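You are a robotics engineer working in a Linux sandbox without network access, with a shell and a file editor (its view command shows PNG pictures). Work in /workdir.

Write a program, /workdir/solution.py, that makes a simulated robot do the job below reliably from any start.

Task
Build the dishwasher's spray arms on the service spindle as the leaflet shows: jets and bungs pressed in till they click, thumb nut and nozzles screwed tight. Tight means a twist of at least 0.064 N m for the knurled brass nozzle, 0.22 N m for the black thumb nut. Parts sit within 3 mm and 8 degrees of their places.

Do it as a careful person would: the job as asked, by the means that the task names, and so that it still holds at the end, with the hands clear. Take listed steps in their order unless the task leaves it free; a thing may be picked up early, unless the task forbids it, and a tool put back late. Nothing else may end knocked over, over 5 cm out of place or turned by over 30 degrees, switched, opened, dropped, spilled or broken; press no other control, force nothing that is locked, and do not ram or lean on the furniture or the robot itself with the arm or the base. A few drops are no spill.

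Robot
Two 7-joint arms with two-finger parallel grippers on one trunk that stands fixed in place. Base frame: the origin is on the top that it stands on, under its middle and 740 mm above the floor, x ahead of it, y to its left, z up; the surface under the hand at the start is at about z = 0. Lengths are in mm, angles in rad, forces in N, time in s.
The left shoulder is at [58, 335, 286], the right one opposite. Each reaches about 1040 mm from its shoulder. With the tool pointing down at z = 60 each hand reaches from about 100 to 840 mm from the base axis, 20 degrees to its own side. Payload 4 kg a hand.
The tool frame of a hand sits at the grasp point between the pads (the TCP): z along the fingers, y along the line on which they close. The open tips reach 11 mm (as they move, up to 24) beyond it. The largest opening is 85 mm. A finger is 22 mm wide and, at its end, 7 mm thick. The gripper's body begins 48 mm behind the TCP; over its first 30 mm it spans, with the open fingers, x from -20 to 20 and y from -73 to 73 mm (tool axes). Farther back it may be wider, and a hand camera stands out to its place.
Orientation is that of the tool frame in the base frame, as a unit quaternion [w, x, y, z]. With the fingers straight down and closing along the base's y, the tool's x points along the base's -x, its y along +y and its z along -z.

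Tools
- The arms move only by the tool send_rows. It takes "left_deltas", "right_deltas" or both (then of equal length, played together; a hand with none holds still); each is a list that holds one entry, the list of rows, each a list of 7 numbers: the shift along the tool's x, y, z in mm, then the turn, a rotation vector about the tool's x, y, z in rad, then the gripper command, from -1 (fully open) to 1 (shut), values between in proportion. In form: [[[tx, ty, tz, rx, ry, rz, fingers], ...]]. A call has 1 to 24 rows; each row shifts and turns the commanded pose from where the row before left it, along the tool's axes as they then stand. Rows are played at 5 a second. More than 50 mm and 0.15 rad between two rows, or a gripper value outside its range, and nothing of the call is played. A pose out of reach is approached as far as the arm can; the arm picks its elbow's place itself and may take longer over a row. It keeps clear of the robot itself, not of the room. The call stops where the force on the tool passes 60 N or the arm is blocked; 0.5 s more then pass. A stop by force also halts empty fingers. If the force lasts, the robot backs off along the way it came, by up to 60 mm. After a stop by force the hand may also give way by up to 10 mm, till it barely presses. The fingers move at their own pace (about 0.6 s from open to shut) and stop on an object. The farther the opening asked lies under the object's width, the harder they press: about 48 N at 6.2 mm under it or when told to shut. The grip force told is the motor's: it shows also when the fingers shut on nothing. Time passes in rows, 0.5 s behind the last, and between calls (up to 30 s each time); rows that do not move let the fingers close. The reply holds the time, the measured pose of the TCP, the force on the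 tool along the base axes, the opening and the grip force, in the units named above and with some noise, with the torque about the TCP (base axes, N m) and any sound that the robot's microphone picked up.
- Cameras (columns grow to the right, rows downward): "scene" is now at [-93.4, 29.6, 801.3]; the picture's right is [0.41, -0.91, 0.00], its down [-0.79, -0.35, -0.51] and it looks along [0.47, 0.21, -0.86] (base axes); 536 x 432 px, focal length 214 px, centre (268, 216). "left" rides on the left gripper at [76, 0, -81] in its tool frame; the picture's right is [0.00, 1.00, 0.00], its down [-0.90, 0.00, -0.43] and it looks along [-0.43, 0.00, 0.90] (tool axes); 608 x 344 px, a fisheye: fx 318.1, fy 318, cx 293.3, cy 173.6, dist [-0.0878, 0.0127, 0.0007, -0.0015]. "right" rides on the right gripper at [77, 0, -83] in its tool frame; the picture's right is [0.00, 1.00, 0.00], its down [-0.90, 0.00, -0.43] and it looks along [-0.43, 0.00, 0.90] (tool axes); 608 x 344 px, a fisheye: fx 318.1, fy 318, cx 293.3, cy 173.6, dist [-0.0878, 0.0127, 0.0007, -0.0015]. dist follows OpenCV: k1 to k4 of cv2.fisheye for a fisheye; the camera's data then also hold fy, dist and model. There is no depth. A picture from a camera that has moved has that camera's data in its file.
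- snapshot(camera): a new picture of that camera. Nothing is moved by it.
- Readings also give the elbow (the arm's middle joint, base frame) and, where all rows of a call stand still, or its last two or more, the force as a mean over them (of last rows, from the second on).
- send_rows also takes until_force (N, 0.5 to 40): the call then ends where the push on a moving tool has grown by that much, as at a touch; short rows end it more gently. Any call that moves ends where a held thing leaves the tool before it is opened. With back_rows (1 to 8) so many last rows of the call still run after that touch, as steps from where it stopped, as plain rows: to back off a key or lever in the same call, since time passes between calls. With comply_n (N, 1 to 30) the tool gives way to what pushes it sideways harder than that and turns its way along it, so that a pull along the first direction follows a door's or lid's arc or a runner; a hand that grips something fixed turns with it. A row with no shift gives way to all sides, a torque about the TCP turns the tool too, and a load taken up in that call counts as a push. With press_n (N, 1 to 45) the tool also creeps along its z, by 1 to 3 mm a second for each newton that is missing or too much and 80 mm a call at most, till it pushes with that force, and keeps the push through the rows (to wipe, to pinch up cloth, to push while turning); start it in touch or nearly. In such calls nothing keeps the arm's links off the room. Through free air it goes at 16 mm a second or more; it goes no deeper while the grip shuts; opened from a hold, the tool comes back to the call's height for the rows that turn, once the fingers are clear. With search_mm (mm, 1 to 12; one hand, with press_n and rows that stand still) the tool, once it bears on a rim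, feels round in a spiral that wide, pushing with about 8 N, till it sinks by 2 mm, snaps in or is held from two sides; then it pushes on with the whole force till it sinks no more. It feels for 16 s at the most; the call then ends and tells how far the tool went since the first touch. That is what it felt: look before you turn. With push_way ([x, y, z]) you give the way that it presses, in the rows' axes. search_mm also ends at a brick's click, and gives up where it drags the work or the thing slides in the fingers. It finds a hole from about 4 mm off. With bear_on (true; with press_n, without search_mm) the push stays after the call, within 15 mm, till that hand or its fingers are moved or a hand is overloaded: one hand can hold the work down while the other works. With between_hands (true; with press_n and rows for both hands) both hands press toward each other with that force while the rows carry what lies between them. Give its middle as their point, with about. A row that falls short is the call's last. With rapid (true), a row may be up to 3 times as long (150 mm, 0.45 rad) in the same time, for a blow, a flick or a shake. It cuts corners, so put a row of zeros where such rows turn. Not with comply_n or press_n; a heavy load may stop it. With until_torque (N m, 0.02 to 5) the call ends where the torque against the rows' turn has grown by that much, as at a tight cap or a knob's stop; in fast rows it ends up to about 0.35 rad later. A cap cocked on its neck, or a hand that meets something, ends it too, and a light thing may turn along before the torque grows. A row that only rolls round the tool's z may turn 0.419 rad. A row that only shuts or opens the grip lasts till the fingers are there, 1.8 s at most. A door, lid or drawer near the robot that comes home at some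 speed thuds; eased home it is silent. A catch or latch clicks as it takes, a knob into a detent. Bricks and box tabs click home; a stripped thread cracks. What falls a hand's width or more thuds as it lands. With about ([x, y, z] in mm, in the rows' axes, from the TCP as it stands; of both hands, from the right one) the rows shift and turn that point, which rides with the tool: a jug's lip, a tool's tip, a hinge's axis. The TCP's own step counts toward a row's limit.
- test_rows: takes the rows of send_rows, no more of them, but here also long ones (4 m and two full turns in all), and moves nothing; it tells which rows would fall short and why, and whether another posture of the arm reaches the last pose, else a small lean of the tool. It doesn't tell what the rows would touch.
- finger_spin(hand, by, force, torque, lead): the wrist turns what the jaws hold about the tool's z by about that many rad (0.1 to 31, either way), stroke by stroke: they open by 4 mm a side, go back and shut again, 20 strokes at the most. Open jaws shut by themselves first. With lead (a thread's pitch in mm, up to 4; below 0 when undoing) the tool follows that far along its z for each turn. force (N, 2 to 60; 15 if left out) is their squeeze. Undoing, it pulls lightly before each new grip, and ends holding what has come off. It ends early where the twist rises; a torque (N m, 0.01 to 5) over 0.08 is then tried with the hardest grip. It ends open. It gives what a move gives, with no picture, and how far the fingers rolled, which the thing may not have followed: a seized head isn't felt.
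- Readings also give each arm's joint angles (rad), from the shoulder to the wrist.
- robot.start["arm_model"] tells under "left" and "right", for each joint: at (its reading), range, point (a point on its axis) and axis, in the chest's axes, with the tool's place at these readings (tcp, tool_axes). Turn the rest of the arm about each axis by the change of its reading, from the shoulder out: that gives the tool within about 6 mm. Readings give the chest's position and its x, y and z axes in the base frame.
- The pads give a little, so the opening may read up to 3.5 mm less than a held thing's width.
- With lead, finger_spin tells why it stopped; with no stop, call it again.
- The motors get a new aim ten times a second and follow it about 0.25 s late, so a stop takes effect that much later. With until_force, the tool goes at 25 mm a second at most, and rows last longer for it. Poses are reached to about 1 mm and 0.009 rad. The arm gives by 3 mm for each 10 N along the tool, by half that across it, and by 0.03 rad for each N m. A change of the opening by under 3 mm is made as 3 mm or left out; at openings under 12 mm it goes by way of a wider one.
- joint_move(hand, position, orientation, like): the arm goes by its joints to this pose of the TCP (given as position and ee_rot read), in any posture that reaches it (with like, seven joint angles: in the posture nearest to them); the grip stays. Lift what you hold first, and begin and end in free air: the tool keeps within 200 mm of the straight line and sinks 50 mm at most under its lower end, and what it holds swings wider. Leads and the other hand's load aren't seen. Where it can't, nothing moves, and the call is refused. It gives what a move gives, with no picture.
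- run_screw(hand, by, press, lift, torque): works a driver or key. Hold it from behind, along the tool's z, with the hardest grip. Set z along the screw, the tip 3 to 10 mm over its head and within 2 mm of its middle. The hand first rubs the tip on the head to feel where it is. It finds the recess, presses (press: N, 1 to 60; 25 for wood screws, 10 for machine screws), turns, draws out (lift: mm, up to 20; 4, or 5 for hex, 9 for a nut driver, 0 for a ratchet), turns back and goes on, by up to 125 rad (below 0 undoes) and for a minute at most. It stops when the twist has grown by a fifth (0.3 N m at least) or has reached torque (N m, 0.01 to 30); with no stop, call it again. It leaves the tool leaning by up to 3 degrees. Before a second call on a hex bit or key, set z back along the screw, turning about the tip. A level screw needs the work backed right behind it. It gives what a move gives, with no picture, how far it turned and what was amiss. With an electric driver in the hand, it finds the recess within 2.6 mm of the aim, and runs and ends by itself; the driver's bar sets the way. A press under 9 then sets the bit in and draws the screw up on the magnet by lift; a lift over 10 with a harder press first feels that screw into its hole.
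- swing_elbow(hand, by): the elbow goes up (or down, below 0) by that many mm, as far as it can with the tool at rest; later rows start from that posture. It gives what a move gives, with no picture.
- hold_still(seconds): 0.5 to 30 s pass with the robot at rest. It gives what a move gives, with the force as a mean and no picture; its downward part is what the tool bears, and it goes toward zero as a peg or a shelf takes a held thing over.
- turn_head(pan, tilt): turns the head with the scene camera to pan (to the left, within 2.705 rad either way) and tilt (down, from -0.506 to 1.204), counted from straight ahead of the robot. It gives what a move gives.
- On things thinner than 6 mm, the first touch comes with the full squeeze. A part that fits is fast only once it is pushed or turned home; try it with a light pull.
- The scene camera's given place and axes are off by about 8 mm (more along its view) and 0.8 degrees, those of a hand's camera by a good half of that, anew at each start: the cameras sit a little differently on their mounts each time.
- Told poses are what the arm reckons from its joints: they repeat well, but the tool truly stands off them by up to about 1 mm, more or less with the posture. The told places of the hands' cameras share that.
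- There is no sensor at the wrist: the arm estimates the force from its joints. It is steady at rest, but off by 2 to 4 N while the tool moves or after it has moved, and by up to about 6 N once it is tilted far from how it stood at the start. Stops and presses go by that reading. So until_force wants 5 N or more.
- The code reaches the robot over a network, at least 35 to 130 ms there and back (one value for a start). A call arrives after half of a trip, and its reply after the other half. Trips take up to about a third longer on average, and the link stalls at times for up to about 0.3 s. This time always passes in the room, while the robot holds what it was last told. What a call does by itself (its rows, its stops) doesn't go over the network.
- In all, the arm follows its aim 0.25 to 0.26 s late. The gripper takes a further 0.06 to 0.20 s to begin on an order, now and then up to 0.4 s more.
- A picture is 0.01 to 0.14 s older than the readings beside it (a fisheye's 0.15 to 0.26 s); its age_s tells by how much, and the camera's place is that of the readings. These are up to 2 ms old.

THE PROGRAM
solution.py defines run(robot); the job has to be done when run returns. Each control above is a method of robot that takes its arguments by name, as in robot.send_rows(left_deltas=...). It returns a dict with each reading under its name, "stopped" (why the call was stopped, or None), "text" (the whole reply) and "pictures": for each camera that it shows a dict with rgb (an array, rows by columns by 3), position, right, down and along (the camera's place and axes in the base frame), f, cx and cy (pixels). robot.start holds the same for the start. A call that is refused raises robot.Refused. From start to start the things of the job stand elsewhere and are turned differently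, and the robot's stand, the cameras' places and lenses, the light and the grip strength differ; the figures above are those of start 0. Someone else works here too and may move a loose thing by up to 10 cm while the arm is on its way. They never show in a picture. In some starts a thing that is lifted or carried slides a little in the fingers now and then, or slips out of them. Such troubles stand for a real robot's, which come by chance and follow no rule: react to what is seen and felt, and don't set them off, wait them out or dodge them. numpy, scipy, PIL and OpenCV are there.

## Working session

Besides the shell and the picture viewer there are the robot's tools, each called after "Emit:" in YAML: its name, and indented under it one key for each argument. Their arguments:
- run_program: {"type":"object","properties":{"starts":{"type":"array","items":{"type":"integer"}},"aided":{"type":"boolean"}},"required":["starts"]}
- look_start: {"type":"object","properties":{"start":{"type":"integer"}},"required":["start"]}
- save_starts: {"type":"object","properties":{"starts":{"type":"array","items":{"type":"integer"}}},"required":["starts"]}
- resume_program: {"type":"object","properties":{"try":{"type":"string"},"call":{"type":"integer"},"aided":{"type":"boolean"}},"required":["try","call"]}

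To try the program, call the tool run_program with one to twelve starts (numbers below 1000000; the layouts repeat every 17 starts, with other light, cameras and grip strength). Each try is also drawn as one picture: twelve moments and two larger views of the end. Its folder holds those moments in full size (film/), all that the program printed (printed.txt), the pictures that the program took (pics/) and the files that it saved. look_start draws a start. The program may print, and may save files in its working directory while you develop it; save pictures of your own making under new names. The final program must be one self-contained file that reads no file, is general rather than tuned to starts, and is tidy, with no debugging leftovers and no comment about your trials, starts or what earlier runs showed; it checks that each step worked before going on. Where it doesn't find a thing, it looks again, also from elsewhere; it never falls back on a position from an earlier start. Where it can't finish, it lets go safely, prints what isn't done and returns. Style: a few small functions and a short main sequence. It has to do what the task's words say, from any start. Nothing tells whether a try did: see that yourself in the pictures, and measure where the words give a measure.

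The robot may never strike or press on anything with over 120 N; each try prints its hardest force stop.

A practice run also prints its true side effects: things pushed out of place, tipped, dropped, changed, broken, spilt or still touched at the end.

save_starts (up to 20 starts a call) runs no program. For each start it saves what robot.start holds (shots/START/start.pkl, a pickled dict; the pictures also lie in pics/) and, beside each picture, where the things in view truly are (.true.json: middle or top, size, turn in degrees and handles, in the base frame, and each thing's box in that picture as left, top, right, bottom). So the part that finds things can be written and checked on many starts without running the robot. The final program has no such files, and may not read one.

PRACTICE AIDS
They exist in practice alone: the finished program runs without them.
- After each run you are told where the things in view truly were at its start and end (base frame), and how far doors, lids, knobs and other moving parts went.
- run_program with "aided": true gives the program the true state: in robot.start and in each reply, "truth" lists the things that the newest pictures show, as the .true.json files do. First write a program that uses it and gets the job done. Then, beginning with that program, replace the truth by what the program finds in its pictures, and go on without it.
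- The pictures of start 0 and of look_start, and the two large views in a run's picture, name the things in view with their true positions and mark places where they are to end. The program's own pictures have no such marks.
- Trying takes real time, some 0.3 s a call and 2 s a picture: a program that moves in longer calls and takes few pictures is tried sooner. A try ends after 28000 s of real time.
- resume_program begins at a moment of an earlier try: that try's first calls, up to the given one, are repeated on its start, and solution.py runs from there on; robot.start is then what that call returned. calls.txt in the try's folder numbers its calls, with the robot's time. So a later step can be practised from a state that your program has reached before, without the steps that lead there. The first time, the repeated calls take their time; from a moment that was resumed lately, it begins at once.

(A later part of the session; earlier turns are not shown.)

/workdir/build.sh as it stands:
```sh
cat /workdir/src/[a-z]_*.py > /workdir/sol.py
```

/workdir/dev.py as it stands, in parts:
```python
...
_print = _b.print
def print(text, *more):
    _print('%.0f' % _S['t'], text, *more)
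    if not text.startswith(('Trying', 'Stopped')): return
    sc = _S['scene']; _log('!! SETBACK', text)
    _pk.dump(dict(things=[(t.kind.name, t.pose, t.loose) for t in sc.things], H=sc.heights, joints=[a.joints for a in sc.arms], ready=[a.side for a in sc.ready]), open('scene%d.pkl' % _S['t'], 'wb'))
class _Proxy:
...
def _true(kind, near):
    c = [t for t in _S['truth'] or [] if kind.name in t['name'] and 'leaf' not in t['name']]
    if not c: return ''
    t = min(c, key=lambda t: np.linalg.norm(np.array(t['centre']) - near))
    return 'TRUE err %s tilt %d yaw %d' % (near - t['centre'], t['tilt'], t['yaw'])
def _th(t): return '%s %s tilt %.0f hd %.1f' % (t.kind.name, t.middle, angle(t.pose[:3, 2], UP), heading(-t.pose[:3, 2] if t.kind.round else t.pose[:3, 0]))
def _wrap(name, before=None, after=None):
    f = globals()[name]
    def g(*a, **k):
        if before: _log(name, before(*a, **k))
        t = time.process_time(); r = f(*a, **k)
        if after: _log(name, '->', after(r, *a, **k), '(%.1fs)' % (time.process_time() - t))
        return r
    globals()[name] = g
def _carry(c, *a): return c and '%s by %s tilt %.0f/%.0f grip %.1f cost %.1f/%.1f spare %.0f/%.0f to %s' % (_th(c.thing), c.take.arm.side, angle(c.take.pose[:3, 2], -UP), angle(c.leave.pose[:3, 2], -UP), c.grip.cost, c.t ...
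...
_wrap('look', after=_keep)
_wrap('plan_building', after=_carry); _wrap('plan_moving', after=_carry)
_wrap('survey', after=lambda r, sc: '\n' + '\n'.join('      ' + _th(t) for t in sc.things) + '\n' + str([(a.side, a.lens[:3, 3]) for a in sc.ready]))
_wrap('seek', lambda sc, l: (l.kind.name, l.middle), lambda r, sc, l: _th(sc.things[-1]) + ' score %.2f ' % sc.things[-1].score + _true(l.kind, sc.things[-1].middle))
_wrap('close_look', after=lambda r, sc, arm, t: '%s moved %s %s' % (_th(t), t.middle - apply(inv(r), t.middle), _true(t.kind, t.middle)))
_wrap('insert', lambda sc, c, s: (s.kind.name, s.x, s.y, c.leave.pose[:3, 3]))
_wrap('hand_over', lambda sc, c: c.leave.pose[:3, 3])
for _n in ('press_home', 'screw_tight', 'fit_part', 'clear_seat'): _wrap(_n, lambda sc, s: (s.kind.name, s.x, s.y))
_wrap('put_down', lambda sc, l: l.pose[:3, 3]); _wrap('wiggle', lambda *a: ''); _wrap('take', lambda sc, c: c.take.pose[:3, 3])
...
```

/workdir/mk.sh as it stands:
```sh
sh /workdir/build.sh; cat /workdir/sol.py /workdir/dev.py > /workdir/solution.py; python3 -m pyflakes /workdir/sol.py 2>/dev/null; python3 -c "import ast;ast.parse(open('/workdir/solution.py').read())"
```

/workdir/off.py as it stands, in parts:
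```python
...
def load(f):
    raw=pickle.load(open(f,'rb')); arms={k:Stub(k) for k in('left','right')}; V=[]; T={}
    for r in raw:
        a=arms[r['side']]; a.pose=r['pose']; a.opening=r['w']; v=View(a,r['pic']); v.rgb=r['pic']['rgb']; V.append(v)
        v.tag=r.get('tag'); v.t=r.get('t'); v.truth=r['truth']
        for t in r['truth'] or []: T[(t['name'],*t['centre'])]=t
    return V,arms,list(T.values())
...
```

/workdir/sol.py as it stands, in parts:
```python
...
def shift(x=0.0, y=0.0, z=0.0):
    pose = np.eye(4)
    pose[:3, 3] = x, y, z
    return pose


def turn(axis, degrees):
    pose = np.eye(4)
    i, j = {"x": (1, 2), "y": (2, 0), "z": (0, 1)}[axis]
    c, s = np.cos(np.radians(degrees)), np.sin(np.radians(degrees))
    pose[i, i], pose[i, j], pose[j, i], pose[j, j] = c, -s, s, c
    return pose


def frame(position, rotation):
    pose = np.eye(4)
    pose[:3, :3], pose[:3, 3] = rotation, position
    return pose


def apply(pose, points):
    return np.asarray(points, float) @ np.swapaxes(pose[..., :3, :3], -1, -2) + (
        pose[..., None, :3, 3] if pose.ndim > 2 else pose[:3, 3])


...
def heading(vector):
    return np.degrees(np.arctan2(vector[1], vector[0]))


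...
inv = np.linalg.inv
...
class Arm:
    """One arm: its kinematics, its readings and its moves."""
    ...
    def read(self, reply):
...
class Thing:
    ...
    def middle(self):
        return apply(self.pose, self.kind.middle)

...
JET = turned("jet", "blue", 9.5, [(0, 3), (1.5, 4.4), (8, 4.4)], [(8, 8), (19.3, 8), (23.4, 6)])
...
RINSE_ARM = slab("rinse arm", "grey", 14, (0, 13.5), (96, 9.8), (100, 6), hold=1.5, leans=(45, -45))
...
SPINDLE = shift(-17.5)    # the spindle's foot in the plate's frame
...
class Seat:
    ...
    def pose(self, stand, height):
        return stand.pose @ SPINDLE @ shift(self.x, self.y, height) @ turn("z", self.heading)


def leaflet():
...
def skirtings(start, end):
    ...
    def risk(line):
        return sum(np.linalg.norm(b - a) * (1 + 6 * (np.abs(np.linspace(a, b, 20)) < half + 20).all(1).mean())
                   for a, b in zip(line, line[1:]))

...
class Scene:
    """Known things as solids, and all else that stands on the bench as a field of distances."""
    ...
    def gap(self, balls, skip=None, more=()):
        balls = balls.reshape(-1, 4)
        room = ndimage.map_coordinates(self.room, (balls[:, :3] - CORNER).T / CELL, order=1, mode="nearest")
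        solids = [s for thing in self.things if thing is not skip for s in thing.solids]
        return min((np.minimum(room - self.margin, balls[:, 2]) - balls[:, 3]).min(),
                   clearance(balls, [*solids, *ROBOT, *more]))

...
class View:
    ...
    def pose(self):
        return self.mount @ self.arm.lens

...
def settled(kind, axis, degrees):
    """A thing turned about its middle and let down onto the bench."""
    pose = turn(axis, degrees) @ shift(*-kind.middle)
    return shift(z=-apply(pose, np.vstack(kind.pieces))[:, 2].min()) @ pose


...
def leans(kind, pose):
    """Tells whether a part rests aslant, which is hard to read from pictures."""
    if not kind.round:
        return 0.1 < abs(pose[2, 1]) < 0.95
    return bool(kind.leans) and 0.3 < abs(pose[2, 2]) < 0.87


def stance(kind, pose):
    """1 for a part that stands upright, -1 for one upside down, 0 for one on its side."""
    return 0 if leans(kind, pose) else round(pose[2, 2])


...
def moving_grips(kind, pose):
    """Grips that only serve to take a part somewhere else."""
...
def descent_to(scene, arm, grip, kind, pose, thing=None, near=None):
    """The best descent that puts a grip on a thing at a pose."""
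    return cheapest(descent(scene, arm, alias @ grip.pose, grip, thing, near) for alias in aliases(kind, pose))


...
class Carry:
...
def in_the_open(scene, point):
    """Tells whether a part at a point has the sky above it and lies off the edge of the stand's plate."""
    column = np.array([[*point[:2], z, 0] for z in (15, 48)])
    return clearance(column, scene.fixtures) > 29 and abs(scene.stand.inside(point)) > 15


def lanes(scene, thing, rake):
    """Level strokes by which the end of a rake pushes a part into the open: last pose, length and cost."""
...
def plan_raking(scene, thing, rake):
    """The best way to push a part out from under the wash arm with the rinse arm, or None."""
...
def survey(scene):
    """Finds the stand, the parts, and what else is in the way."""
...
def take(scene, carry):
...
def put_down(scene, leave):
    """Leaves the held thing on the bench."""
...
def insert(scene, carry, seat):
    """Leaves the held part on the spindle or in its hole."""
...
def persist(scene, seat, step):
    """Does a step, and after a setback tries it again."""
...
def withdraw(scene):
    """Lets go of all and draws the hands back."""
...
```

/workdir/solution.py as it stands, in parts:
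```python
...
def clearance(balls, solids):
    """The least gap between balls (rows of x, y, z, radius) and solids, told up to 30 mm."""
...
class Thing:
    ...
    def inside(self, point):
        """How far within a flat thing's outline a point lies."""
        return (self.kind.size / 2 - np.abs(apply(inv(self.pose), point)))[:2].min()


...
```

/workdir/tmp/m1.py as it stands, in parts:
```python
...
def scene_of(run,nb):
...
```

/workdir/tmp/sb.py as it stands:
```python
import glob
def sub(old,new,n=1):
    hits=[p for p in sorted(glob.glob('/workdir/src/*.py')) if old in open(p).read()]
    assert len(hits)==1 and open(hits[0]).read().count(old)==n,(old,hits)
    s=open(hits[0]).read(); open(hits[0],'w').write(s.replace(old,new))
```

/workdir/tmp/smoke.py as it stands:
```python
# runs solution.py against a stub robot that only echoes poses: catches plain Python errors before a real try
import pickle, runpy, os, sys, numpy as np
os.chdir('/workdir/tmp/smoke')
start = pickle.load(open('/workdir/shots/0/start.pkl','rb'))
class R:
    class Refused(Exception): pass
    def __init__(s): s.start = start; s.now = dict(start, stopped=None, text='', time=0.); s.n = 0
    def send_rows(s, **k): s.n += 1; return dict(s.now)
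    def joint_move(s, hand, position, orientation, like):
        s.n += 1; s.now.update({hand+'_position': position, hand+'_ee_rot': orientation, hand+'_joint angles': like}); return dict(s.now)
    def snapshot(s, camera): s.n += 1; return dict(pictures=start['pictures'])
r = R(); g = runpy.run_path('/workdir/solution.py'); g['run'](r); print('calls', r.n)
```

```bash
cd /workdir; python3 - <<'EOF'
import sys; sys.path.insert(0,'tmp')
from sb import sub
sub("(1 + 6 * (np.abs","(1 + 4 * (np.abs")
s=open('dev.py').read()
s=s.replace("'%s moved %s %s' % (_th(t), t.middle - apply(inv(r), t.middle), _true(t.kind, t.middle))","'%s %s' % (_th(t), _true(t.kind, t.middle))")
s=s.replace("_wrap('plan_building', after=_carry);","_wrap('plan_raking', after=lambda c, *a: c and _carry(c) + ' aside %s' % c.leave.aside); _wrap('follow', lambda sc, t, v: t.middle, lambda r, sc, t, v: t.middle); _wrap('plan_building', after=_carry);")
s=s.replace("('press_home', 'screw_tight',","('bed_in', 'press_home', 'screw_tight',")
open('dev.py','w').write(s)
EOF
cat > tmp/tail6.py <<'EOF'

# ======== practice harness: parts planted under the wash arm, rinse arm left on a cheek ========
def _plant(scene, kind, rng):
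    S = scene.stand.pose @ SPINDLE
    for _ in range(40):
        x, y, a = (rng.uniform(-16, 22), rng.choice([-1, 1]) * rng.uniform(36, 108), rng.uniform(0, 360)) if rng.random() < .8 else (rng.uniform(36, 46), rng.uniform(-10, 10), rng.uniform(0, 360))
        for thing in [t for t in scene.things if t.kind is kind and t.loose and not leans(kind, t.pose)]:
            up = stance(kind, thing.pose)
            goal = S @ shift(x, y, 8) @ turn('z', a) @ (settled(kind, 'y', -90) if up == 0 else np.eye(4))
            if up < 0 or scene.gap(np.array([*apply(goal, kind.middle)[:2], 22, 12.]), thing) < 1: continue
            for grip, arm in product(sorted(moving_grips(kind, thing.pose), key=lambda g: g.cost)[:12], scene.ready):
                leave = descent_to(scene, arm, grip, kind, goal, thing)
                got = leave and descent_to(scene, arm, grip, kind, thing.pose, thing, leave.joints)
                if got:
                    take(scene, Carry(thing, grip, got, leave)); put_down(scene, leave); thing.loose = 'planted'
                    _print('planted', kind.name, round(x), round(y), round(a), 'stance', up); return
def _part(robot):
    scene, todo = Scene([Arm(robot, "left"), Arm(robot, "right")]), leaflet()
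    try:
        survey(scene); rng = np.random.default_rng(int(abs(scene.stand.middle[1]) * 100))
        for seat in {seat.kind: seat for seat in todo}.values(): persist(scene, seat, clear_stand)
        persist(scene, todo[0], fit_part)
        for i in (2, 8): persist(scene, todo[i], lambda sc, seat: _plant(sc, seat.kind, rng))
        planted = [t for t in scene.things if t.loose == 'planted']
        persist(scene, todo[1], fit_part)
        for t in planted:
            t.loose, t.gone, t.pose = True, True, shift(-60, 40) @ t.pose
            persist(scene, todo[2 if t.kind is JET else 8], fit_part); _print('%.0f' % _S['t'], 'done', t.kind.name)
        persist(scene, todo[10], fit_part)
        off = replace(todo[11], heading=rng.choice([-5, -3, 2, 4]), rest=101, home=101, cheeks=0)
        persist(scene, off, fit_part); _print('rinse arm off by', off.heading)
        todo[11].part = off.part; off.part.pose = todo[11].pose(scene.stand, 89)
        persist(scene, todo[11], fit_part)
    except Setback as e: print('Stopped %s' % e)
    withdraw(scene)
_run = _part
EOF
sh mk.sh; cat tmp/tail6.py >> solution.py; python3 tmp/smoke.py
cat > tmp/k2.py <<'EOF'
# offline: plan_raking on the trapped places
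from m1 import *
sc=scene_of(run,nb); S=sc.stand.pose@SPINDLE; rake=next(t for t in sc.things if t.kind is RINSE_ARM); res=[]
for x,y,a,_ in [p for p in pickle.load(open('/workdir/tmp/map_048_start160_BUNG.pkl','rb')) if not p[3]][:N]:
    t=Thing(kind,S@shift(x,y,8)@turn('z',a)@settled(kind,'y',-90)); sc.things.append(t); t0=time.time(); n=len(list(lanes(sc,t,rake))); c=plan_raking(sc,t,rake)
    print('%4.0f %4.0f lanes %d'%(x,y,n), c and ('%s hd %.0f len %.0f cost %.1f'%(c.leave.arm.side,heading(apply(inv(frame([0,0,0],S[:3,:3])),-c.leave.aside)),np.linalg.norm(c.leave.aside),c.cost)),'%.1fs'%(time.time()-t0),flush=True); res.append(bool(c)); sc.things.pop()
print(np.mean(res))
EOF
(timeout 400 python3 tmp/k2.py 048_start160 BUNG 8 30 > tmp/k1a.txt 2>&1 &); timeout 400 python3 tmp/k2.py 048_start162 JET 4 30 > tmp/k1b.txt 2>&1; sleep 20; paste tmp/k1a.txt tmp/k1b.txt
```

```text
0 Trying again, as a bung is not to be found.
0 Trying again, as a bung is not to be found.
0 Trying again, as a bung is not to be found.
0 Trying again, as a bung is not to be found.
0 Trying again, as a bung is not to be found.
0 Trying again, as a bung is not to be found.
0 Trying again, as a bung is not to be found.
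0 Trying again, as a bung is not to be found.
0 Trying again, as a bung is not to be found.
0 Trying again, as a bung is not to be found.
0 Trying again, as a bung is not to be found.
0 Stopped a bung is not to be found
0 time 0, cpu 112
calls 1495
  -5   92 lanes 13 right hd 0 len 70 cost 4.2 2.7s	  -5   92 lanes 13 left hd 0 len 70 cost 3.9 2.2s
 -21  -76 lanes 12 right hd -30 len 100 cost 5.3 2.5s	 -21  -76 lanes 5 left hd -30 len 100 cost 5.5 2.0s
 -12 -109 lanes 3 right hd 0 len 80 cost 6.9 0.9s	 -12 -109 lanes 1 None 0.7s
 -29  102 lanes 6 right hd -15 len 100 cost 5.3 1.3s	 -29  102 lanes 9 left hd 0 len 95 cost 4.7 1.1s
 -20   45 lanes 13 right hd 30 len 100 cost 7.2 1.9s	 -20   45 lanes 9 left hd 15 len 90 cost 6.4 0.9s
 -16   86 lanes 10 right hd -15 len 85 cost 4.8 1.6s	 -16   86 lanes 10 left hd -15 len 85 cost 4.3 1.2s
 -26  -40 lanes 11 right hd -30 len 105 cost 5.3 1.8s	 -26  -40 lanes 9 left hd -30 len 105 cost 5.1 1.1s
   7   53 lanes 11 right hd 30 len 85 cost 5.2 1.8s	   7   53 lanes 11 left hd 0 len 80 cost 4.5 1.0s
  29  109 lanes 8 right hd 30 len 90 cost 4.6 1.3s	  29  109 lanes 6 left hd 0 len 85 cost 4.4 0.9s
  -7  -60 lanes 16 right hd -30 len 80 cost 4.4 1.9s	  -7  -60 lanes 9 left hd -30 len 105 cost 5.2 1.1s
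  42    0 lanes 0 None 1.2s	  42    0 lanes 0 None 0.6s
  16  -92 lanes 16 right hd -30 len 100 cost 5.3 4.7s	  16  -92 lanes 9 left hd -45 len 115 cost 5.3 1.1s
  18   91 lanes 15 right hd 0 len 70 cost 4.2 4.2s	  18   91 lanes 12 left hd 0 len 70 cost 3.9 1.0s
 -23  -34 lanes 9 right hd -30 len 100 cost 5.2 1.7s	 -23  -34 lanes 11 left hd -30 len 100 cost 4.8 1.1s
  -8  -33 lanes 3 right hd -30 len 85 cost 5.9 1.5s	  -8  -33 lanes 3 left hd -30 len 85 cost 5.7 0.9s
  -1   45 lanes 9 right hd 30 len 95 cost 5.8 2.0s	  -1   45 lanes 8 left hd 15 len 90 cost 6.6 1.0s
  -0   83 lanes 16 right hd 0 len 65 cost 4.0 2.3s	  -0   83 lanes 15 left hd 0 len 85 cost 4.4 3.3s
  11  -41 lanes 5 None 1.6s	  11  -41 lanes 3 left hd -15 len 80 cost 5.0 1.5s
   3   93 lanes 12 right hd -15 len 85 cost 4.8 1.5s	   3   93 lanes 12 left hd -15 len 85 cost 4.3 2.4s
 -10   90 lanes 13 right hd 0 len 75 cost 4.4 1.6s	 -10   90 lanes 13 left hd 0 len 75 cost 4.0 3.2s
  27 -109 lanes 7 right hd -30 len 90 cost 4.7 1.6s	  27 -109 lanes 5 left hd -30 len 90 cost 5.7 2.6s
  37   34 lanes 1 None 1.6s	  37   34 lanes 1 left hd 0 len 125 cost 7.6 1.5s
   8   59 lanes 14 right hd -15 len 80 cost 4.6 2.0s	   8   59 lanes 12 left hd -15 len 80 cost 4.2 1.0s
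 -20  -27 lanes 2 right hd -30 len 95 cost 6.3 1.3s	 -20  -27 lanes 3 left hd -30 len 95 cost 6.0 1.0s
 -13  -69 lanes 14 right hd -30 len 90 cost 4.7 1.9s	 -13  -69 lanes 6 left hd -30 len 90 cost 4.9 1.1s
 -22  -82 lanes 10 right hd -30 len 105 cost 6.8 1.7s	 -22  -82 lanes 3 left hd -30 len 105 cost 6.2 2.2s
 -20   89 lanes 12 right hd -15 len 90 cost 4.9 1.6s	 -20   89 lanes 12 left hd 0 len 85 cost 4.4 3.1s
  34   -0 lanes 0 None 1.1s	  34   -0 lanes 0 None 1.7s
 -21  -47 lanes 14 right hd -30 len 100 cost 5.2 2.0s	 -21  -47 lanes 9 left hd -30 len 100 cost 5.1 1.5s
  14   45 lanes 6 right hd -15 len 130 cost 7.5 1.5s	  14   45 lanes 6 left hd 15 len 75 cost 5.9 1.6s
0.8666666666666667	0.9
```

```bash
cd /workdir; cat > tmp/e6.py <<'EOF'
from sb import sub
sub('''def in_the_open(scene, point):
    """Tells whether a part at a point has the sky above it and lies off the edge of the stand's plate."""
    column = np.array([[*point[:2], z, 0] for z in (15, 48)])
    return clearance(column, scene.fixtures) > 29 and abs(scene.stand.inside(point)) > 15
''','''def openness(scene, point):
    """How far a place on the bench is from the wash arm and the stand's edges, told up to 30 mm."""
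    column = np.array([[*point[:2], z, 0] for z in (15, 48)])
    return min(clearance(column, scene.fixtures), 2 * abs(scene.stand.inside(point)))
''')
sub('''        steps = next((i for i, point in enumerate(track) if in_the_open(scene, point)), 0)
        if not steps or clearance(np.insert(track[:steps], 3, radius, 1), scene.fixtures) < -3:
''','''        room = np.round([openness(scene, point) for point in track])
        steps = room[2:].argmax() + 2
        if room[steps] < 15 or clearance(np.insert(track[:steps], 3, radius, 1), scene.fixtures) < -3:
''')
sub("if scene.gap(down, rake) > 4 and","if scene.gap(down, rake) > 3 and")
sub("yield last, length, length / 30 + abs(offset) / 3","yield last, length, length / 30 + abs(offset) / 3 + (30 - room[steps]) / 5")
sub("product(range(0, 360, 15), (0, 4, -4))","product(range(0, 360, 10), (0, 5, -5))")
EOF
cd tmp; python3 e6.py; cd ..; sh mk.sh; cat tmp/tail6.py >> solution.py
(timeout 400 python3 tmp/k2.py 048_start160 BUNG 8 45 > tmp/k1a.txt 2>&1 &); timeout 400 python3 tmp/k2.py 048_start162 JET 4 45 > tmp/k1b.txt 2>&1; sleep 30; paste tmp/k1a.txt tmp/k1b.txt | grep -v "hd.*hd"
```

```text
 -12 -109 lanes 4 right hd 0 len 80 cost 6.9 2.8s	 -12 -109 lanes 1 None 3.0s
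  11  -41 lanes 6 None 2.8s	  11  -41 lanes 4 left hd -10 len 80 cost 5.6 2.0s
  34   -0 lanes 0 None 2.1s	  34   -0 lanes 0 None 1.2s
  25   24 lanes 0 None 2.0s	  25   24 lanes 0 None 1.8s
  22  -44 lanes 8 None 2.4s	  22  -44 lanes 4 left hd -10 len 90 cost 6.0 1.8s
   9   31 lanes 0 None 1.8s	   9   31 lanes 1 left hd 0 len 130 cost 8.2 1.6s
0.8888888888888888	0.9333333333333333
```

Emit:
run_program:
  starts: [160,162,163,158]
  aided: true

```text
start 160: the program ran to its end; ended at 3011 s after 1310 calls; force stops 0; side effects: none; picture: runs/049_start160/film.png
truly, at the start (base frame, mm): bearing ring middle [194.0, -336.0, 5.0], turned -109.0 degrees; grey wash arm middle [197.0, 0.0, 11.0], turned -84.0 degrees; spacer sleeve middle [290.0, -277.0, 15.0], turned 153.0 degrees; steel rinse arm middle [495.0, -336.0, 7.0], turned 30.0 degrees; blue jet middle [185.0, 249.0, 8.0], turned -117.0 degrees; blue jet middle [133.0, 264.0, 8.0], turned 96.0 degrees; blue jet middle [447.0, 365.0, 8.0], turned -74.0 degrees; blue jet middle [349.0, -16.0, 16.0], turned 28.0 degrees; blue jet middle [305.0, 49.0, 16.0], turned 143.0 degrees; blue jet middle [459.0, 54.0, 8.0], turned 15.0 degrees; red bung middle [78.0, 128.0, 11.0], turned 38.0 degrees; red bung middle [524.0, 277.0, 11.0], turned 164.0 degrees; knurled brass nozzle middle [99.0, -164.0, 10.0], turned 36.0 degrees; knurled brass nozzle middle [348.0, 50.0, 18.0], turned -7.0 degrees; black thumb nut middle [217.0, -235.0, 9.0], turned 73.0 degrees; spray arm leaflet middle [612.0, 9.0, 133.0], turned -90.0 degrees
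truly, at the end (base frame, mm): bearing ring middle [340.0, 20.0, 33.0], turned -40.0 degrees; grey wash arm middle [340.0, 20.0, 48.0], turned 90.0 degrees; spacer sleeve middle [340.0, 20.0, 74.0], turned -155.0 degrees; steel rinse arm middle [340.0, 20.0, 96.0], turned 179.0 degrees; blue jet middle [185.0, 249.0, 8.0], turned -117.0 degrees; blue jet middle [405.0, 97.0, 16.0], turned 179.0 degrees; blue jet middle [340.0, 65.0, 63.0], turned 50.0 degrees; blue jet middle [392.0, -310.0, 8.0], turned 33.0 degrees; blue jet middle [329.0, -342.0, 8.0], turned 30.0 degrees; blue jet middle [459.0, 54.0, 8.0], turned 15.0 degrees; red bung middle [339.0, 166.0, 61.0], turned 121.0 degrees; red bung middle [332.0, -20.0, 19.0], turned 66.0 degrees; knurled brass nozzle middle [99.0, -164.0, 10.0], turned 36.0 degrees; knurled brass nozzle middle [450.0, 267.0, 10.0], turned 93.0 degrees; black thumb nut middle [217.0, -235.0, 9.0], turned 73.0 degrees; small blue beaker rack middle [262.0, -770.0, 57.0], turned -90.0 degrees
173 Trying again, as the jet slipped.
269 Trying again, as the bearing ring slipped.
293 Trying again, as the bearing ring slipped.
planted jet 9 82 257 stance 0
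planted bung -8 -39 195 stance 1
815 Trying again, as a jet is not to be found.
1135 Trying again, as a jet is not to be found.
1485 Trying again, as a jet is not to be found.
1909 Trying again, as no hand gets at the jet.
1920 Trying again, as the rinse arm slipped.
2024 done jet
2409 Trying again, as the rinse arm slipped.
2788 Trying again, as the rinse arm slipped.
2928 done bung
rinse arm off by 2
3011 time 3011, cpu 231

start 162: the program ran to its end; ended at 1199 s after 596 calls; force stops 0; side effects: none; picture: runs/049_start162/film.png
truly, at the start (base frame, mm): bearing ring middle [297.0, 358.0, 5.0], turned -149.0 degrees; grey wash arm middle [161.0, 671.0, 11.0], turned -144.0 degrees; spacer sleeve middle [526.0, 332.0, 15.0], turned -143.0 degrees; steel rinse arm middle [400.0, 188.0, 7.0], turned 9.0 degrees; blue jet middle [505.0, 729.0, 8.0], turned -96.0 degrees; blue jet middle [194.0, 901.0, 8.0], turned 72.0 degrees; blue jet middle [385.0, 622.0, 16.0], turned 31.0 degrees; blue jet middle [514.0, 641.0, 8.0], turned -65.0 degrees; blue jet middle [578.0, 914.0, 8.0], turned 128.0 degrees; blue jet middle [429.0, 559.0, 16.0], turned 23.0 degrees; red bung middle [507.0, 574.0, 11.0], turned -150.0 degrees; red bung middle [507.0, 845.0, 11.0], turned 97.0 degrees; knurled brass nozzle middle [202.0, 452.0, 10.0], turned 146.0 degrees; knurled brass nozzle middle [430.0, 498.0, 18.0], turned -109.0 degrees; black thumb nut middle [269.0, 496.0, 9.0], turned -50.0 degrees; short divider middle [335.0, 30.0, 36.0], turned 0.0 degrees
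truly, at the end (base frame, mm): grey wash arm middle [390.0, 570.0, 48.0], turned -90.0 degrees; steel rinse arm middle [390.0, 570.0, 96.0], turned 0.0 degrees; blue jet middle [269.0, 602.0, 8.0], turned 90.0 degrees; knurled brass nozzle middle [202.0, 452.0, 10.0], turned 146.0 degrees; knurled brass nozzle middle [331.0, 271.0, 9.0], turned 120.0 degrees; black thumb nut middle [269.0, 496.0, 9.0], turned -50.0 degrees; orange beaker middle [262.0, -513.0, 40.0], turned 0.0 degrees; orange beaker middle [350.0, -513.0, 40.0], turned 0.0 degrees; orange beaker middle [438.0, -513.0, 40.0], turned 0.0 degrees; orange beaker middle [262.0, -425.0, 40.0], turned 0.0 degrees; orange beaker middle [350.0, -425.0, 40.0], turned 0.0 degrees; orange beaker middle [438.0, -425.0, 40.0], turned 0.0 degrees
94 Trying again, as the fingers missed the jet.
planted jet -1 -62 103 stance 0
planted bung 6 51 108 stance 1
584 Trying again, as no hand gets at the jet.
705 done jet
968 Trying again, as no hand gets at the bung.
1111 done bung
rinse arm off by 4
1199 time 1199, cpu 117

start 163: the program ran to its end; ended at 1240 s after 563 calls; force stops 0; side effects: none; picture: runs/049_start163/film.png
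truly, at the start (base frame, mm): bearing ring middle [213.0, -276.0, 5.0], turned -83.0 degrees; grey wash arm middle [249.0, -30.0, 11.0], turned -91.0 degrees; spacer sleeve middle [424.0, -205.0, 15.0], turned -96.0 degrees; steel rinse arm middle [341.0, -326.0, 7.0], turned 88.0 degrees; blue jet middle [427.0, 22.0, 16.0], turned 5.0 degrees; blue jet middle [371.0, 71.0, 16.0], turned 74.0 degrees; blue jet middle [318.0, 145.0, 8.0], turned 94.0 degrees; blue jet middle [306.0, -15.0, 8.0], turned 84.0 degrees; blue jet middle [427.0, 91.0, 16.0], turned 27.0 degrees; blue jet middle [132.0, 199.0, 8.0], turned -103.0 degrees; red bung middle [190.0, -2.0, 11.0], turned 175.0 degrees; red bung middle [408.0, 365.0, 11.0], turned 77.0 degrees; knurled brass nozzle middle [191.0, -123.0, 10.0], turned 70.0 degrees; knurled brass nozzle middle [510.0, 82.0, 10.0], turned 102.0 degrees; black thumb nut middle [504.0, -44.0, 9.0], turned 8.0 degrees; spray arm leaflet middle [650.0, -28.0, 133.0], turned -93.0 degrees
truly, at the end (base frame, mm): grey wash arm middle [390.0, -30.0, 48.0], turned -90.0 degrees; steel rinse arm middle [390.0, -30.0, 96.0], turned 0.0 degrees; blue jet middle [481.0, -359.0, 8.0], turned 60.0 degrees; blue jet middle [452.0, -417.0, 8.0], turned 60.0 degrees; blue jet middle [132.0, 199.0, 8.0], turned -103.0 degrees; red bung middle [190.0, -2.0, 11.0], turned 175.0 degrees; red bung middle [390.0, 116.0, 61.0], turned 98.0 degrees; knurled brass nozzle middle [191.0, -123.0, 10.0], turned 70.0 degrees; black thumb nut middle [504.0, -44.0, 9.0], turned 8.0 degrees; long divider middle [335.0, -622.0, 36.0], turned 0.0 degrees; short divider middle [335.0, -570.0, 36.0], turned 0.0 degrees; small blue beaker rack middle [312.0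, -820.0, 57.0], turned -90.0 degrees; short divider middle [335.0, -518.0, 36.0], turned 0.0 degrees; red locking cap middle [485.0, -640.0, 10.0], turned 0.0 degrees; hold-down grid middle [475.0, -820.0, 14.0], turned -90.0 degrees; red locking cap middle [485.0, -580.0, 10.0], turned 0.0 degrees
planted jet 13 56 159 stance 0
planted bung 18 -85 231 stance 1
763 Trying again, as no hand gets at the jet.
912 done jet
1006 Trying again, as no hand gets at the bung.
1128 done bung
rinse arm off by -5
1240 time 1240, cpu 141

start 158: the program ran to its end; ended at 1030 s after 483 calls; force stops 0; side effects: none; picture: runs/049_start158/film.png
truly, at the start (base frame, mm): bearing ring middle [199.0, -173.0, 5.0], turned -158.0 degrees; grey wash arm middle [148.0, 63.0, 11.0], turned 96.0 degrees; spacer sleeve middle [236.0, 67.0, 15.0], turned -51.0 degrees; steel rinse arm middle [382.0, -291.0, 7.0], turned 108.0 degrees; blue jet middle [510.0, 277.0, 8.0], turned -61.0 degrees; blue jet middle [323.0, 154.0, 8.0], turned -101.0 degrees; blue jet middle [300.0, -38.0, 8.0], turned -48.0 degrees; blue jet middle [172.0, 271.0, 8.0], turned 151.0 degrees; blue jet middle [259.0, 249.0, 8.0], turned 93.0 degrees; blue jet middle [326.0, 222.0, 8.0], turned 50.0 degrees; red bung middle [493.0, 342.0, 11.0], turned -35.0 degrees; red bung middle [253.0, 422.0, 11.0], turned 88.0 degrees; knurled brass nozzle middle [484.0, -214.0, 10.0], turned -146.0 degrees; knurled brass nozzle middle [332.0, -134.0, 10.0], turned -52.0 degrees; black thumb nut middle [205.0, -256.0, 9.0], turned -137.0 degrees; short divider middle [335.0, -418.0, 36.0], turned 0.0 degrees
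truly, at the end (base frame, mm): grey wash arm middle [390.0, 70.0, 48.0], turned 90.0 degrees; steel rinse arm middle [390.0, 70.0, 96.0], turned 0.0 degrees; blue jet middle [300.0, -38.0, 8.0], turned -48.0 degrees; red bung middle [391.0, 216.0, 61.0], turned -62.0 degrees; red bung middle [253.0, 422.0, 11.0], turned 88.0 degrees; knurled brass nozzle middle [484.0, -214.0, 10.0], turned -146.0 degrees; knurled brass nozzle middle [332.0, -134.0, 10.0], turned -52.0 degrees; black thumb nut middle [205.0, -256.0, 9.0], turned -137.0 degrees; small blue beaker rack middle [312.0, -720.0, 57.0], turned -90.0 degrees; long divider middle [335.0, -522.0, 36.0], turned 0.0 degrees; orange beaker middle [262.0, -925.0, 40.0], turned 0.0 degrees; orange beaker middle [350.0, -925.0, 40.0], turned 0.0 degrees; short divider middle [335.0, -470.0, 36.0], turned 0.0 degrees; hold-down grid middle [475.0, -720.0, 14.0], turned -90.0 degrees; orange beaker middle [438.0, -925.0, 40.0], turned 0.0 degrees; short divider middle [335.0, -418.0, 36.0], turned 0.0 degrees
planted jet 17 87 123 stance 0
planted bung -3 74 294 stance 1
530 Trying again, as no hand gets at the jet.
637 Trying again, as the jet does not lie as it did.
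748 done jet
826 done bung
875 Trying again, as the rinse arm slipped.
rinse arm off by -5
955 Trying again, as the rinse arm does not lie between the cheeks.
980 Trying again, as the rinse arm does not lie between the cheeks.
1004 Trying again, as the rinse arm does not lie between the cheeks.
1030 time 1030, cpu 86
```

```bash
cd /workdir; grep -v "^ *[0-9.]* *#\|look -> view" runs/049_start160/log.txt | awk '$1>430 && $1<2930' | cut -c1-190 | head -70; echo; awk '$1>925' runs/049_start158/log.txt | cut -c1-230 | head -60
```

```text
  433.0 close_look -> wash arm [197.8  -1.4  10.9] tilt 0 hd -84.4 TRUE err [ 0.8 -1.4 -0.1] tilt 0 yaw -84 (0.1s)
  441.6 insert ('wash arm', 0, 0, array([340.1,  59.5,  63.3]))
  504.8 bed_in ('wash arm', 0, 0)
  513.5 seek ('jet', array([289.4, 141.8,  16. ]))
  815.1 !! SETBACK Trying again, as a jet is not to be found.
  815.1 seek ('jet', array([289.4, 141.8,  16. ]))
 1135.1 !! SETBACK Trying again, as a jet is not to be found.
 1135.1 seek ('jet', array([289.4, 141.8,  16. ]))
 1485.0 !! SETBACK Trying again, as a jet is not to be found.
 1485.0 seek ('jet', array([289.4, 141.8,  16. ]))
 1845.1 seek -> jet [353.  106.3  16. ] tilt 90 hd -84.8 score 0.48 TRUE err [ 7.   5.3 -0. ] tilt 90 yaw 167 (9.9s)
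 1845.1 fit_part ('jet', 0, 45)
 1845.1 plan_building -> None (1.1s)
 1845.1 plan_moving -> None (6.2s)
 1845.1 plan_moving -> None (6.1s)
 1845.1 plan_moving -> None (6.1s)
 1845.1 plan_moving -> None (5.9s)
 1845.1 plan_raking -> rinse arm [ 495.9 -335.3    6.9] tilt 0 hd 30.0 by right tilt 5/5 grip 0.0 cost 0.8/4.2 spare 14/14 to [212.9 106.3  39.6] aside [-75.   0.  -0.] (1.8s)
 1845.1 take [ 558.4 -299.3   26. ]
 1880.9 close_look -> rinse arm [ 495.5 -335.7    6.8] tilt 0 hd 30.0 TRUE err [ 0.5  0.3 -0.2] tilt 0 yaw 30 (0.1s)
 1908.7 !! SETBACK Trying again, as no hand gets at the jet.
 1915.4 put_down [ 558.4 -299.3   26. ]
 1920.5 !! SETBACK Trying again, as the rinse arm slipped.
 1920.5 seek ('rinse arm', array([ 466.5, -191.8,  221.6]))
 1941.6 seek -> rinse arm [ 528.5 -239.4    7. ] tilt 0 hd -60.9 score 0.89 TRUE err [ 0.5  0.6 -0. ] tilt 0 yaw 119 (2.1s)
 1941.6 seek ('jet', array([403.1, 106.4,  16. ]))
 1958.7 seek -> jet [404.7  96.8  16. ] tilt 90 hd -89.6 score 0.83 TRUE err [-0.3 -0.2  0. ] tilt 90 yaw 179 (0.8s)
 1958.7 fit_part ('jet', 0, 45)
 1958.7 plan_building -> jet [447.8 365.1   8.1] tilt 90 hd -74.7 by left tilt 16/74 grip 0.0 cost 1.0/0.6 spare 14/14 to [352.7  79.5  77.7] (1.1s)
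 1958.7 take [444.1 378.6  27.6]
 1981.7 close_look -> jet [448.2 364.2   8.1] tilt 90 hd -74.9 TRUE err [ 1.2 -0.8  0.1] tilt 90 yaw -74 (0.3s)
 1989.0 insert ('jet', 0, 45, array([352.7,  79.5,  77.7]))
 2010.3 press_home ('jet', 0, 45)
 2025.4 seek ('bung', array([271.7,  20. ,  19. ]))
 2360.9 seek -> bung [335.3 -16.1  18.5] tilt 90 hd -140.0 score 0.53 TRUE err [ 3.3  3.9 -0.5] tilt 0 yaw 66 (10.0s)
 2360.9 fit_part ('bung', 0, 146)
 2360.9 plan_building -> None (1.4s)
 2360.9 plan_moving -> None (6.9s)
 2360.9 plan_moving -> None (6.7s)
 2360.9 plan_moving -> None (6.6s)
 2360.9 plan_moving -> None (6.5s)
 2360.9 plan_raking -> rinse arm [ 528.5 -239.4    7. ] tilt 0 hd -60.9 by right tilt 5/5 grip 0.0 cost 0.4/5.6 spare 14/14 to [231.   38.4  39.6] aside [-69.3  40.   -0. ] (1.1s)
 2360.9 take [ 563.6 -302.4   26.1]
 2399.9 close_look -> rinse arm [ 528.8 -240.3    6.9] tilt 0 hd -61.1 TRUE err [ 0.8 -0.3 -0.1] tilt 0 yaw 119 (0.1s)
 2408.6 !! SETBACK Trying again, as the rinse arm slipped.
 2411.1 seek ('rinse arm', array([ 529.5, -240.1,   88.7]))
 2424.8 seek -> rinse arm [ 530.4 -242.5    7. ] tilt 0 hd -61.4 score 0.86 TRUE err [ 1.4  0.5 -0. ] tilt 0 yaw 119 (1.8s)
 2424.8 seek ('bung', array([335.3, -16.1,  18.5]))
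 2742.6 seek -> bung [331.6 -19.6  19. ] tilt 0 hd 12.1 score 0.68 TRUE err [-0.4  0.4  0. ] tilt 0 yaw 66 (11.9s)
 2742.6 fit_part ('bung', 0, 146)
 2742.6 plan_building -> None (4.0s)
 2742.6 plan_moving -> None (5.2s)
 2742.6 plan_moving -> None (5.2s)
 2742.6 plan_moving -> None (5.2s)
 2742.6 plan_moving -> None (5.0s)
 2742.6 plan_raking -> rinse arm [ 530.4 -242.5    7. ] tilt 0 hd -61.4 by right tilt 5/5 grip 0.0 cost 0.4/3.8 spare 14/14 to [234.1  36.7  39.6] aside [-73.6  42.5  -0. ] (1.3s)
 2742.6 take [ 565.  -305.8   26. ]
 2779.0 close_look -> rinse arm [ 530.9 -243.3    7. ] tilt 0 hd -61.4 TRUE err [ 1.9 -0.3 -0. ] tilt 0 yaw 119 (0.1s)
 2788.1 !! SETBACK Trying again, as the rinse arm slipped.
 2790.4 seek ('rinse arm', array([ 530.8, -243.3,   83.2]))
 2808.0 seek -> rinse arm [ 530.5 -242.8    7. ] tilt 0 hd -63.0 score 0.90 TRUE err [ 1.5  0.2 -0. ] tilt 0 yaw 117 (2.0s)
 2808.0 seek ('bung', array([331.6, -19.6,  19. ]))
 2849.4 seek -> bung [331.  -19.7  19. ] tilt 0 hd 3.4 score 0.72 TRUE err [-1.   0.3  0. ] tilt 0 yaw 66 (2.2s)
 2849.4 fit_part ('bung', 0, 146)
 2849.4 plan_building -> bung [ 78.5 127.8  11. ] tilt 0 hd -121.0 by right tilt 18/18 grip 0.4 cost 0.7/0.9 spare 14/14 to [337.2 168.1  92.7] (4.6s)
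 2849.4 take [ 80.5 131.2  36.7]
 2871.2 close_look -> bung [ 78.8 128.4  11. ] tilt 0 hd -129.6 TRUE err [ 0.8  0.4 -0. ] tilt 0 yaw 38 (0.5s)
 2878.4 insert ('bung', 0, 146, array([337.2, 168.1,  92.7]))
 2912.5 press_home ('bung', 0, 146)
 2929.9 fit_part ('spacer sleeve', 0, 0)

      stand [407.1  69.7   4. ] tilt 0 hd -0.0
      big block [339.5 325.8   7. ] tilt 0 hd -0.2
      small block [ 454.7 -155.     7. ] tilt 0 hd -0.1
      wash arm [149.2  64.2  11. ] tilt 0 hd -84.4
      rinse arm [ 381.6 -290.2    6.9] tilt 0 hd -72.3
      jet [509.7 277.7   8. ] tilt 90 hd -62.1
      jet [322.  154.8   8. ] tilt 90 hd -99.3
      jet [174.1 270.5   8.1] tilt 90 hd -26.7
      jet [259.  249.2   8. ] tilt 90 hd 92.9
      jet [299.  -38.    8.1] tilt 90 hd -47.3
      jet [325.8 222.1   8.1] tilt 90 hd 49.2
      bung [492.7 342.1  11. ] tilt 0 hd 130.2
      bung [252.9 421.9  11. ] tilt 0 hd -169.2
      nozzle [ 332.3 -134.3    9.4] tilt 90 hd -53.6
      nozzle [ 483.8 -214.2    9.4] tilt 90 hd 36.4
      bearing ring [ 199.2 -172.4    4.5] tilt 0 hd -104.5
      spacer sleeve [235.7  67.3  15. ] tilt 0 hd -137.6
      thumb nut [ 206.4 -253.8    9. ] tilt 0 hd -123.3
[('left', array([-0.4,  3.7,  3.8]))] (23.4s)
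  927.0    #434 send_ l {'until_force': 8} [414.5  67.9 124. ] F [ 0.8  1.5 -0.4] w 26.0 g54 
  928.1    #435 send_ l  [414.5  67.8 124. ] F [1.4 1.3 1.1] w 40.8 g0 
  929.3    #436 send_ l  [414.1  68.1 136.2] F [0.8 1.7 1.3] w 40.8 g0 
  930.2    #437 send_ l  [413.7  68.3 178.2] F [ 0.3  2.5 -0.7] w 40.8 g0 
  930.2 fit_part ('rinse arm', 0, 0)
  930.2 bed_in ('rinse arm', 0, 0)
  931.3    #438 joint l  [456.8  69.9 186.4] F [0.5 2.8 0.3] w 40.8 g0 
  932.3    #439 send_ l  [456.4  69.7 152.2] F [1.2 2.4 0.8] w 0.0 g36 
  934.1    #440 send_ l {'until_force': 8} [456.2  69.4 138.1] F [0.3 1.5 0.7] w 0.0 g36 stopped in row 7 (left hand): FORCE
  935.2    #441 send_ l {'until_force': 8} [456.1  69.5 138.1] F [-0.4  2.   0. ] w 0.0 g37 stopped in row 3 (left hand): FORCE
  935.2 wiggle 
  937.4    #442 send_ l {'press_n': 6, 'about': [-66.46, -0.13, 42.23]} [456.5  70.8 137.8] F [-2.2  0.1  6.6] w 0.0 g37 
  939.5    #443 send_ l {'press_n': 6, 'about': [-66.46, -0.13, 42.23]} [456.9  67.2 137.9] F [-2.2  7.   7.8] w 0.0 g37 
  942.9    #444 send_ l {'press_n': 6, 'about': [-66.46, -0.13, 42.23]} [456.6  75.3 137.3] F [-2.3  0.   8.4] w 0.0 g37 
  947.5    #445 send_ l {'press_n': 6, 'about': [-66.46, -0.13, 42.23]} [457.9  61.4 137.9] F [0.1 2.9 7.8] w 0.0 g37 
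  952.8    #446 send_ l {'press_n': 6, 'about': [-66.46, -0.13, 42.23]} [456.1  80.1 135.6] F [0.3 0.  5.6] w 0.0 g37 
  954.0    #447 send_ l  [456.4  81.3 145.9] F [0.6 2.3 0.5] w 0.0 g37 
  954.9    #448 send_ l  [455.3  81.  177.3] F [ 1.1  3.4 -0.1] w 0.0 g37 
  954.9 !! SETBACK Trying again, as the rinse arm does not lie between the cheeks.
  954.9 fit_part ('rinse arm', 0, 0)
  954.9 bed_in ('rinse arm', 0, 0)
  956.0    #449 joint l  [456.8  69.9 186.7] F [0.9 2.2 1.7] w 0.0 g37 
  957.0    #450 send_ l  [456.6  69.5 151.7] F [0.8 2.5 2.4] w 0.0 g37 
  958.8    #451 send_ l {'until_force': 8} [456.3  69.7 138.1] F [2.7 4.5 3.7] w 0.0 g37 stopped in row 6 (left hand): FORCE
  959.9    #452 send_ l {'until_force': 8} [456.2  69.7 138.1] F [2.6 4.  3.1] w 0.0 g37 stopped in row 3 (left hand): FORCE
  959.9 wiggle 
  962.0    #453 send_ l {'press_n': 6, 'about': [-66.64, 0.38, 42.1]} [456.3  70.8 137.8] F [-1.9  0.6  5.9] w 0.0 g37 
  964.2    #454 send_ l {'press_n': 6, 'about': [-66.64, 0.38, 42.1]} [456.8  67.  138.2] F [0.1 5.1 7.3] w 0.0 g37 
  967.6    #455 send_ l {'press_n': 6, 'about': [-66.64, 0.38, 42.1]} [456.3  76.7 137.2] F [-0.9  0.9  4.4] w 0.0 g37 
  972.1    #456 send_ l {'press_n': 6, 'about': [-66.64, 0.38, 42.1]} [456.5  63.5 138.8] F [0.  4.6 5.1] w 0.0 g37 
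  977.5    #457 send_ l {'press_n': 6, 'about': [-66.64, 0.38, 42.1]} [456.   79.7 135.5] F [1.2 0.6 6.8] w 0.0 g37 
  978.6    #458 send_ l  [455.   80.9 144.2] F [-1.2  1.5 -1.3] w 0.0 g37 
  979.6    #459 send_ l  [455.7  81.3 175.9] F [0.4 2.8 0.9] w 0.0 g37 
  979.6 !! SETBACK Trying again, as the rinse arm does not lie between the cheeks.
  979.6 fit_part ('rinse arm', 0, 0)
  979.6 bed_in ('rinse arm', 0, 0)
  980.7    #460 joint l  [456.4  69.8 186.4] F [ 0.   2.9 -0.2] w 0.0 g37 
  981.6    #461 send_ l  [456.8  69.7 152.6] F [0.9 1.2 1.5] w 0.0 g37 
  983.5    #462 send_ l {'until_force': 8} [456.1  70.  138.1] F [1.4 3.  1.1] w 0.0 g37 stopped in row 6 (left hand): FORCE
  984.5    #463 send_ l {'until_force': 8} [456.4  70.  138.1] F [0.5 2.9 1.1] w 0.0 g37 stopped in row 3 (left hand): FORCE
  984.5 wiggle 
```

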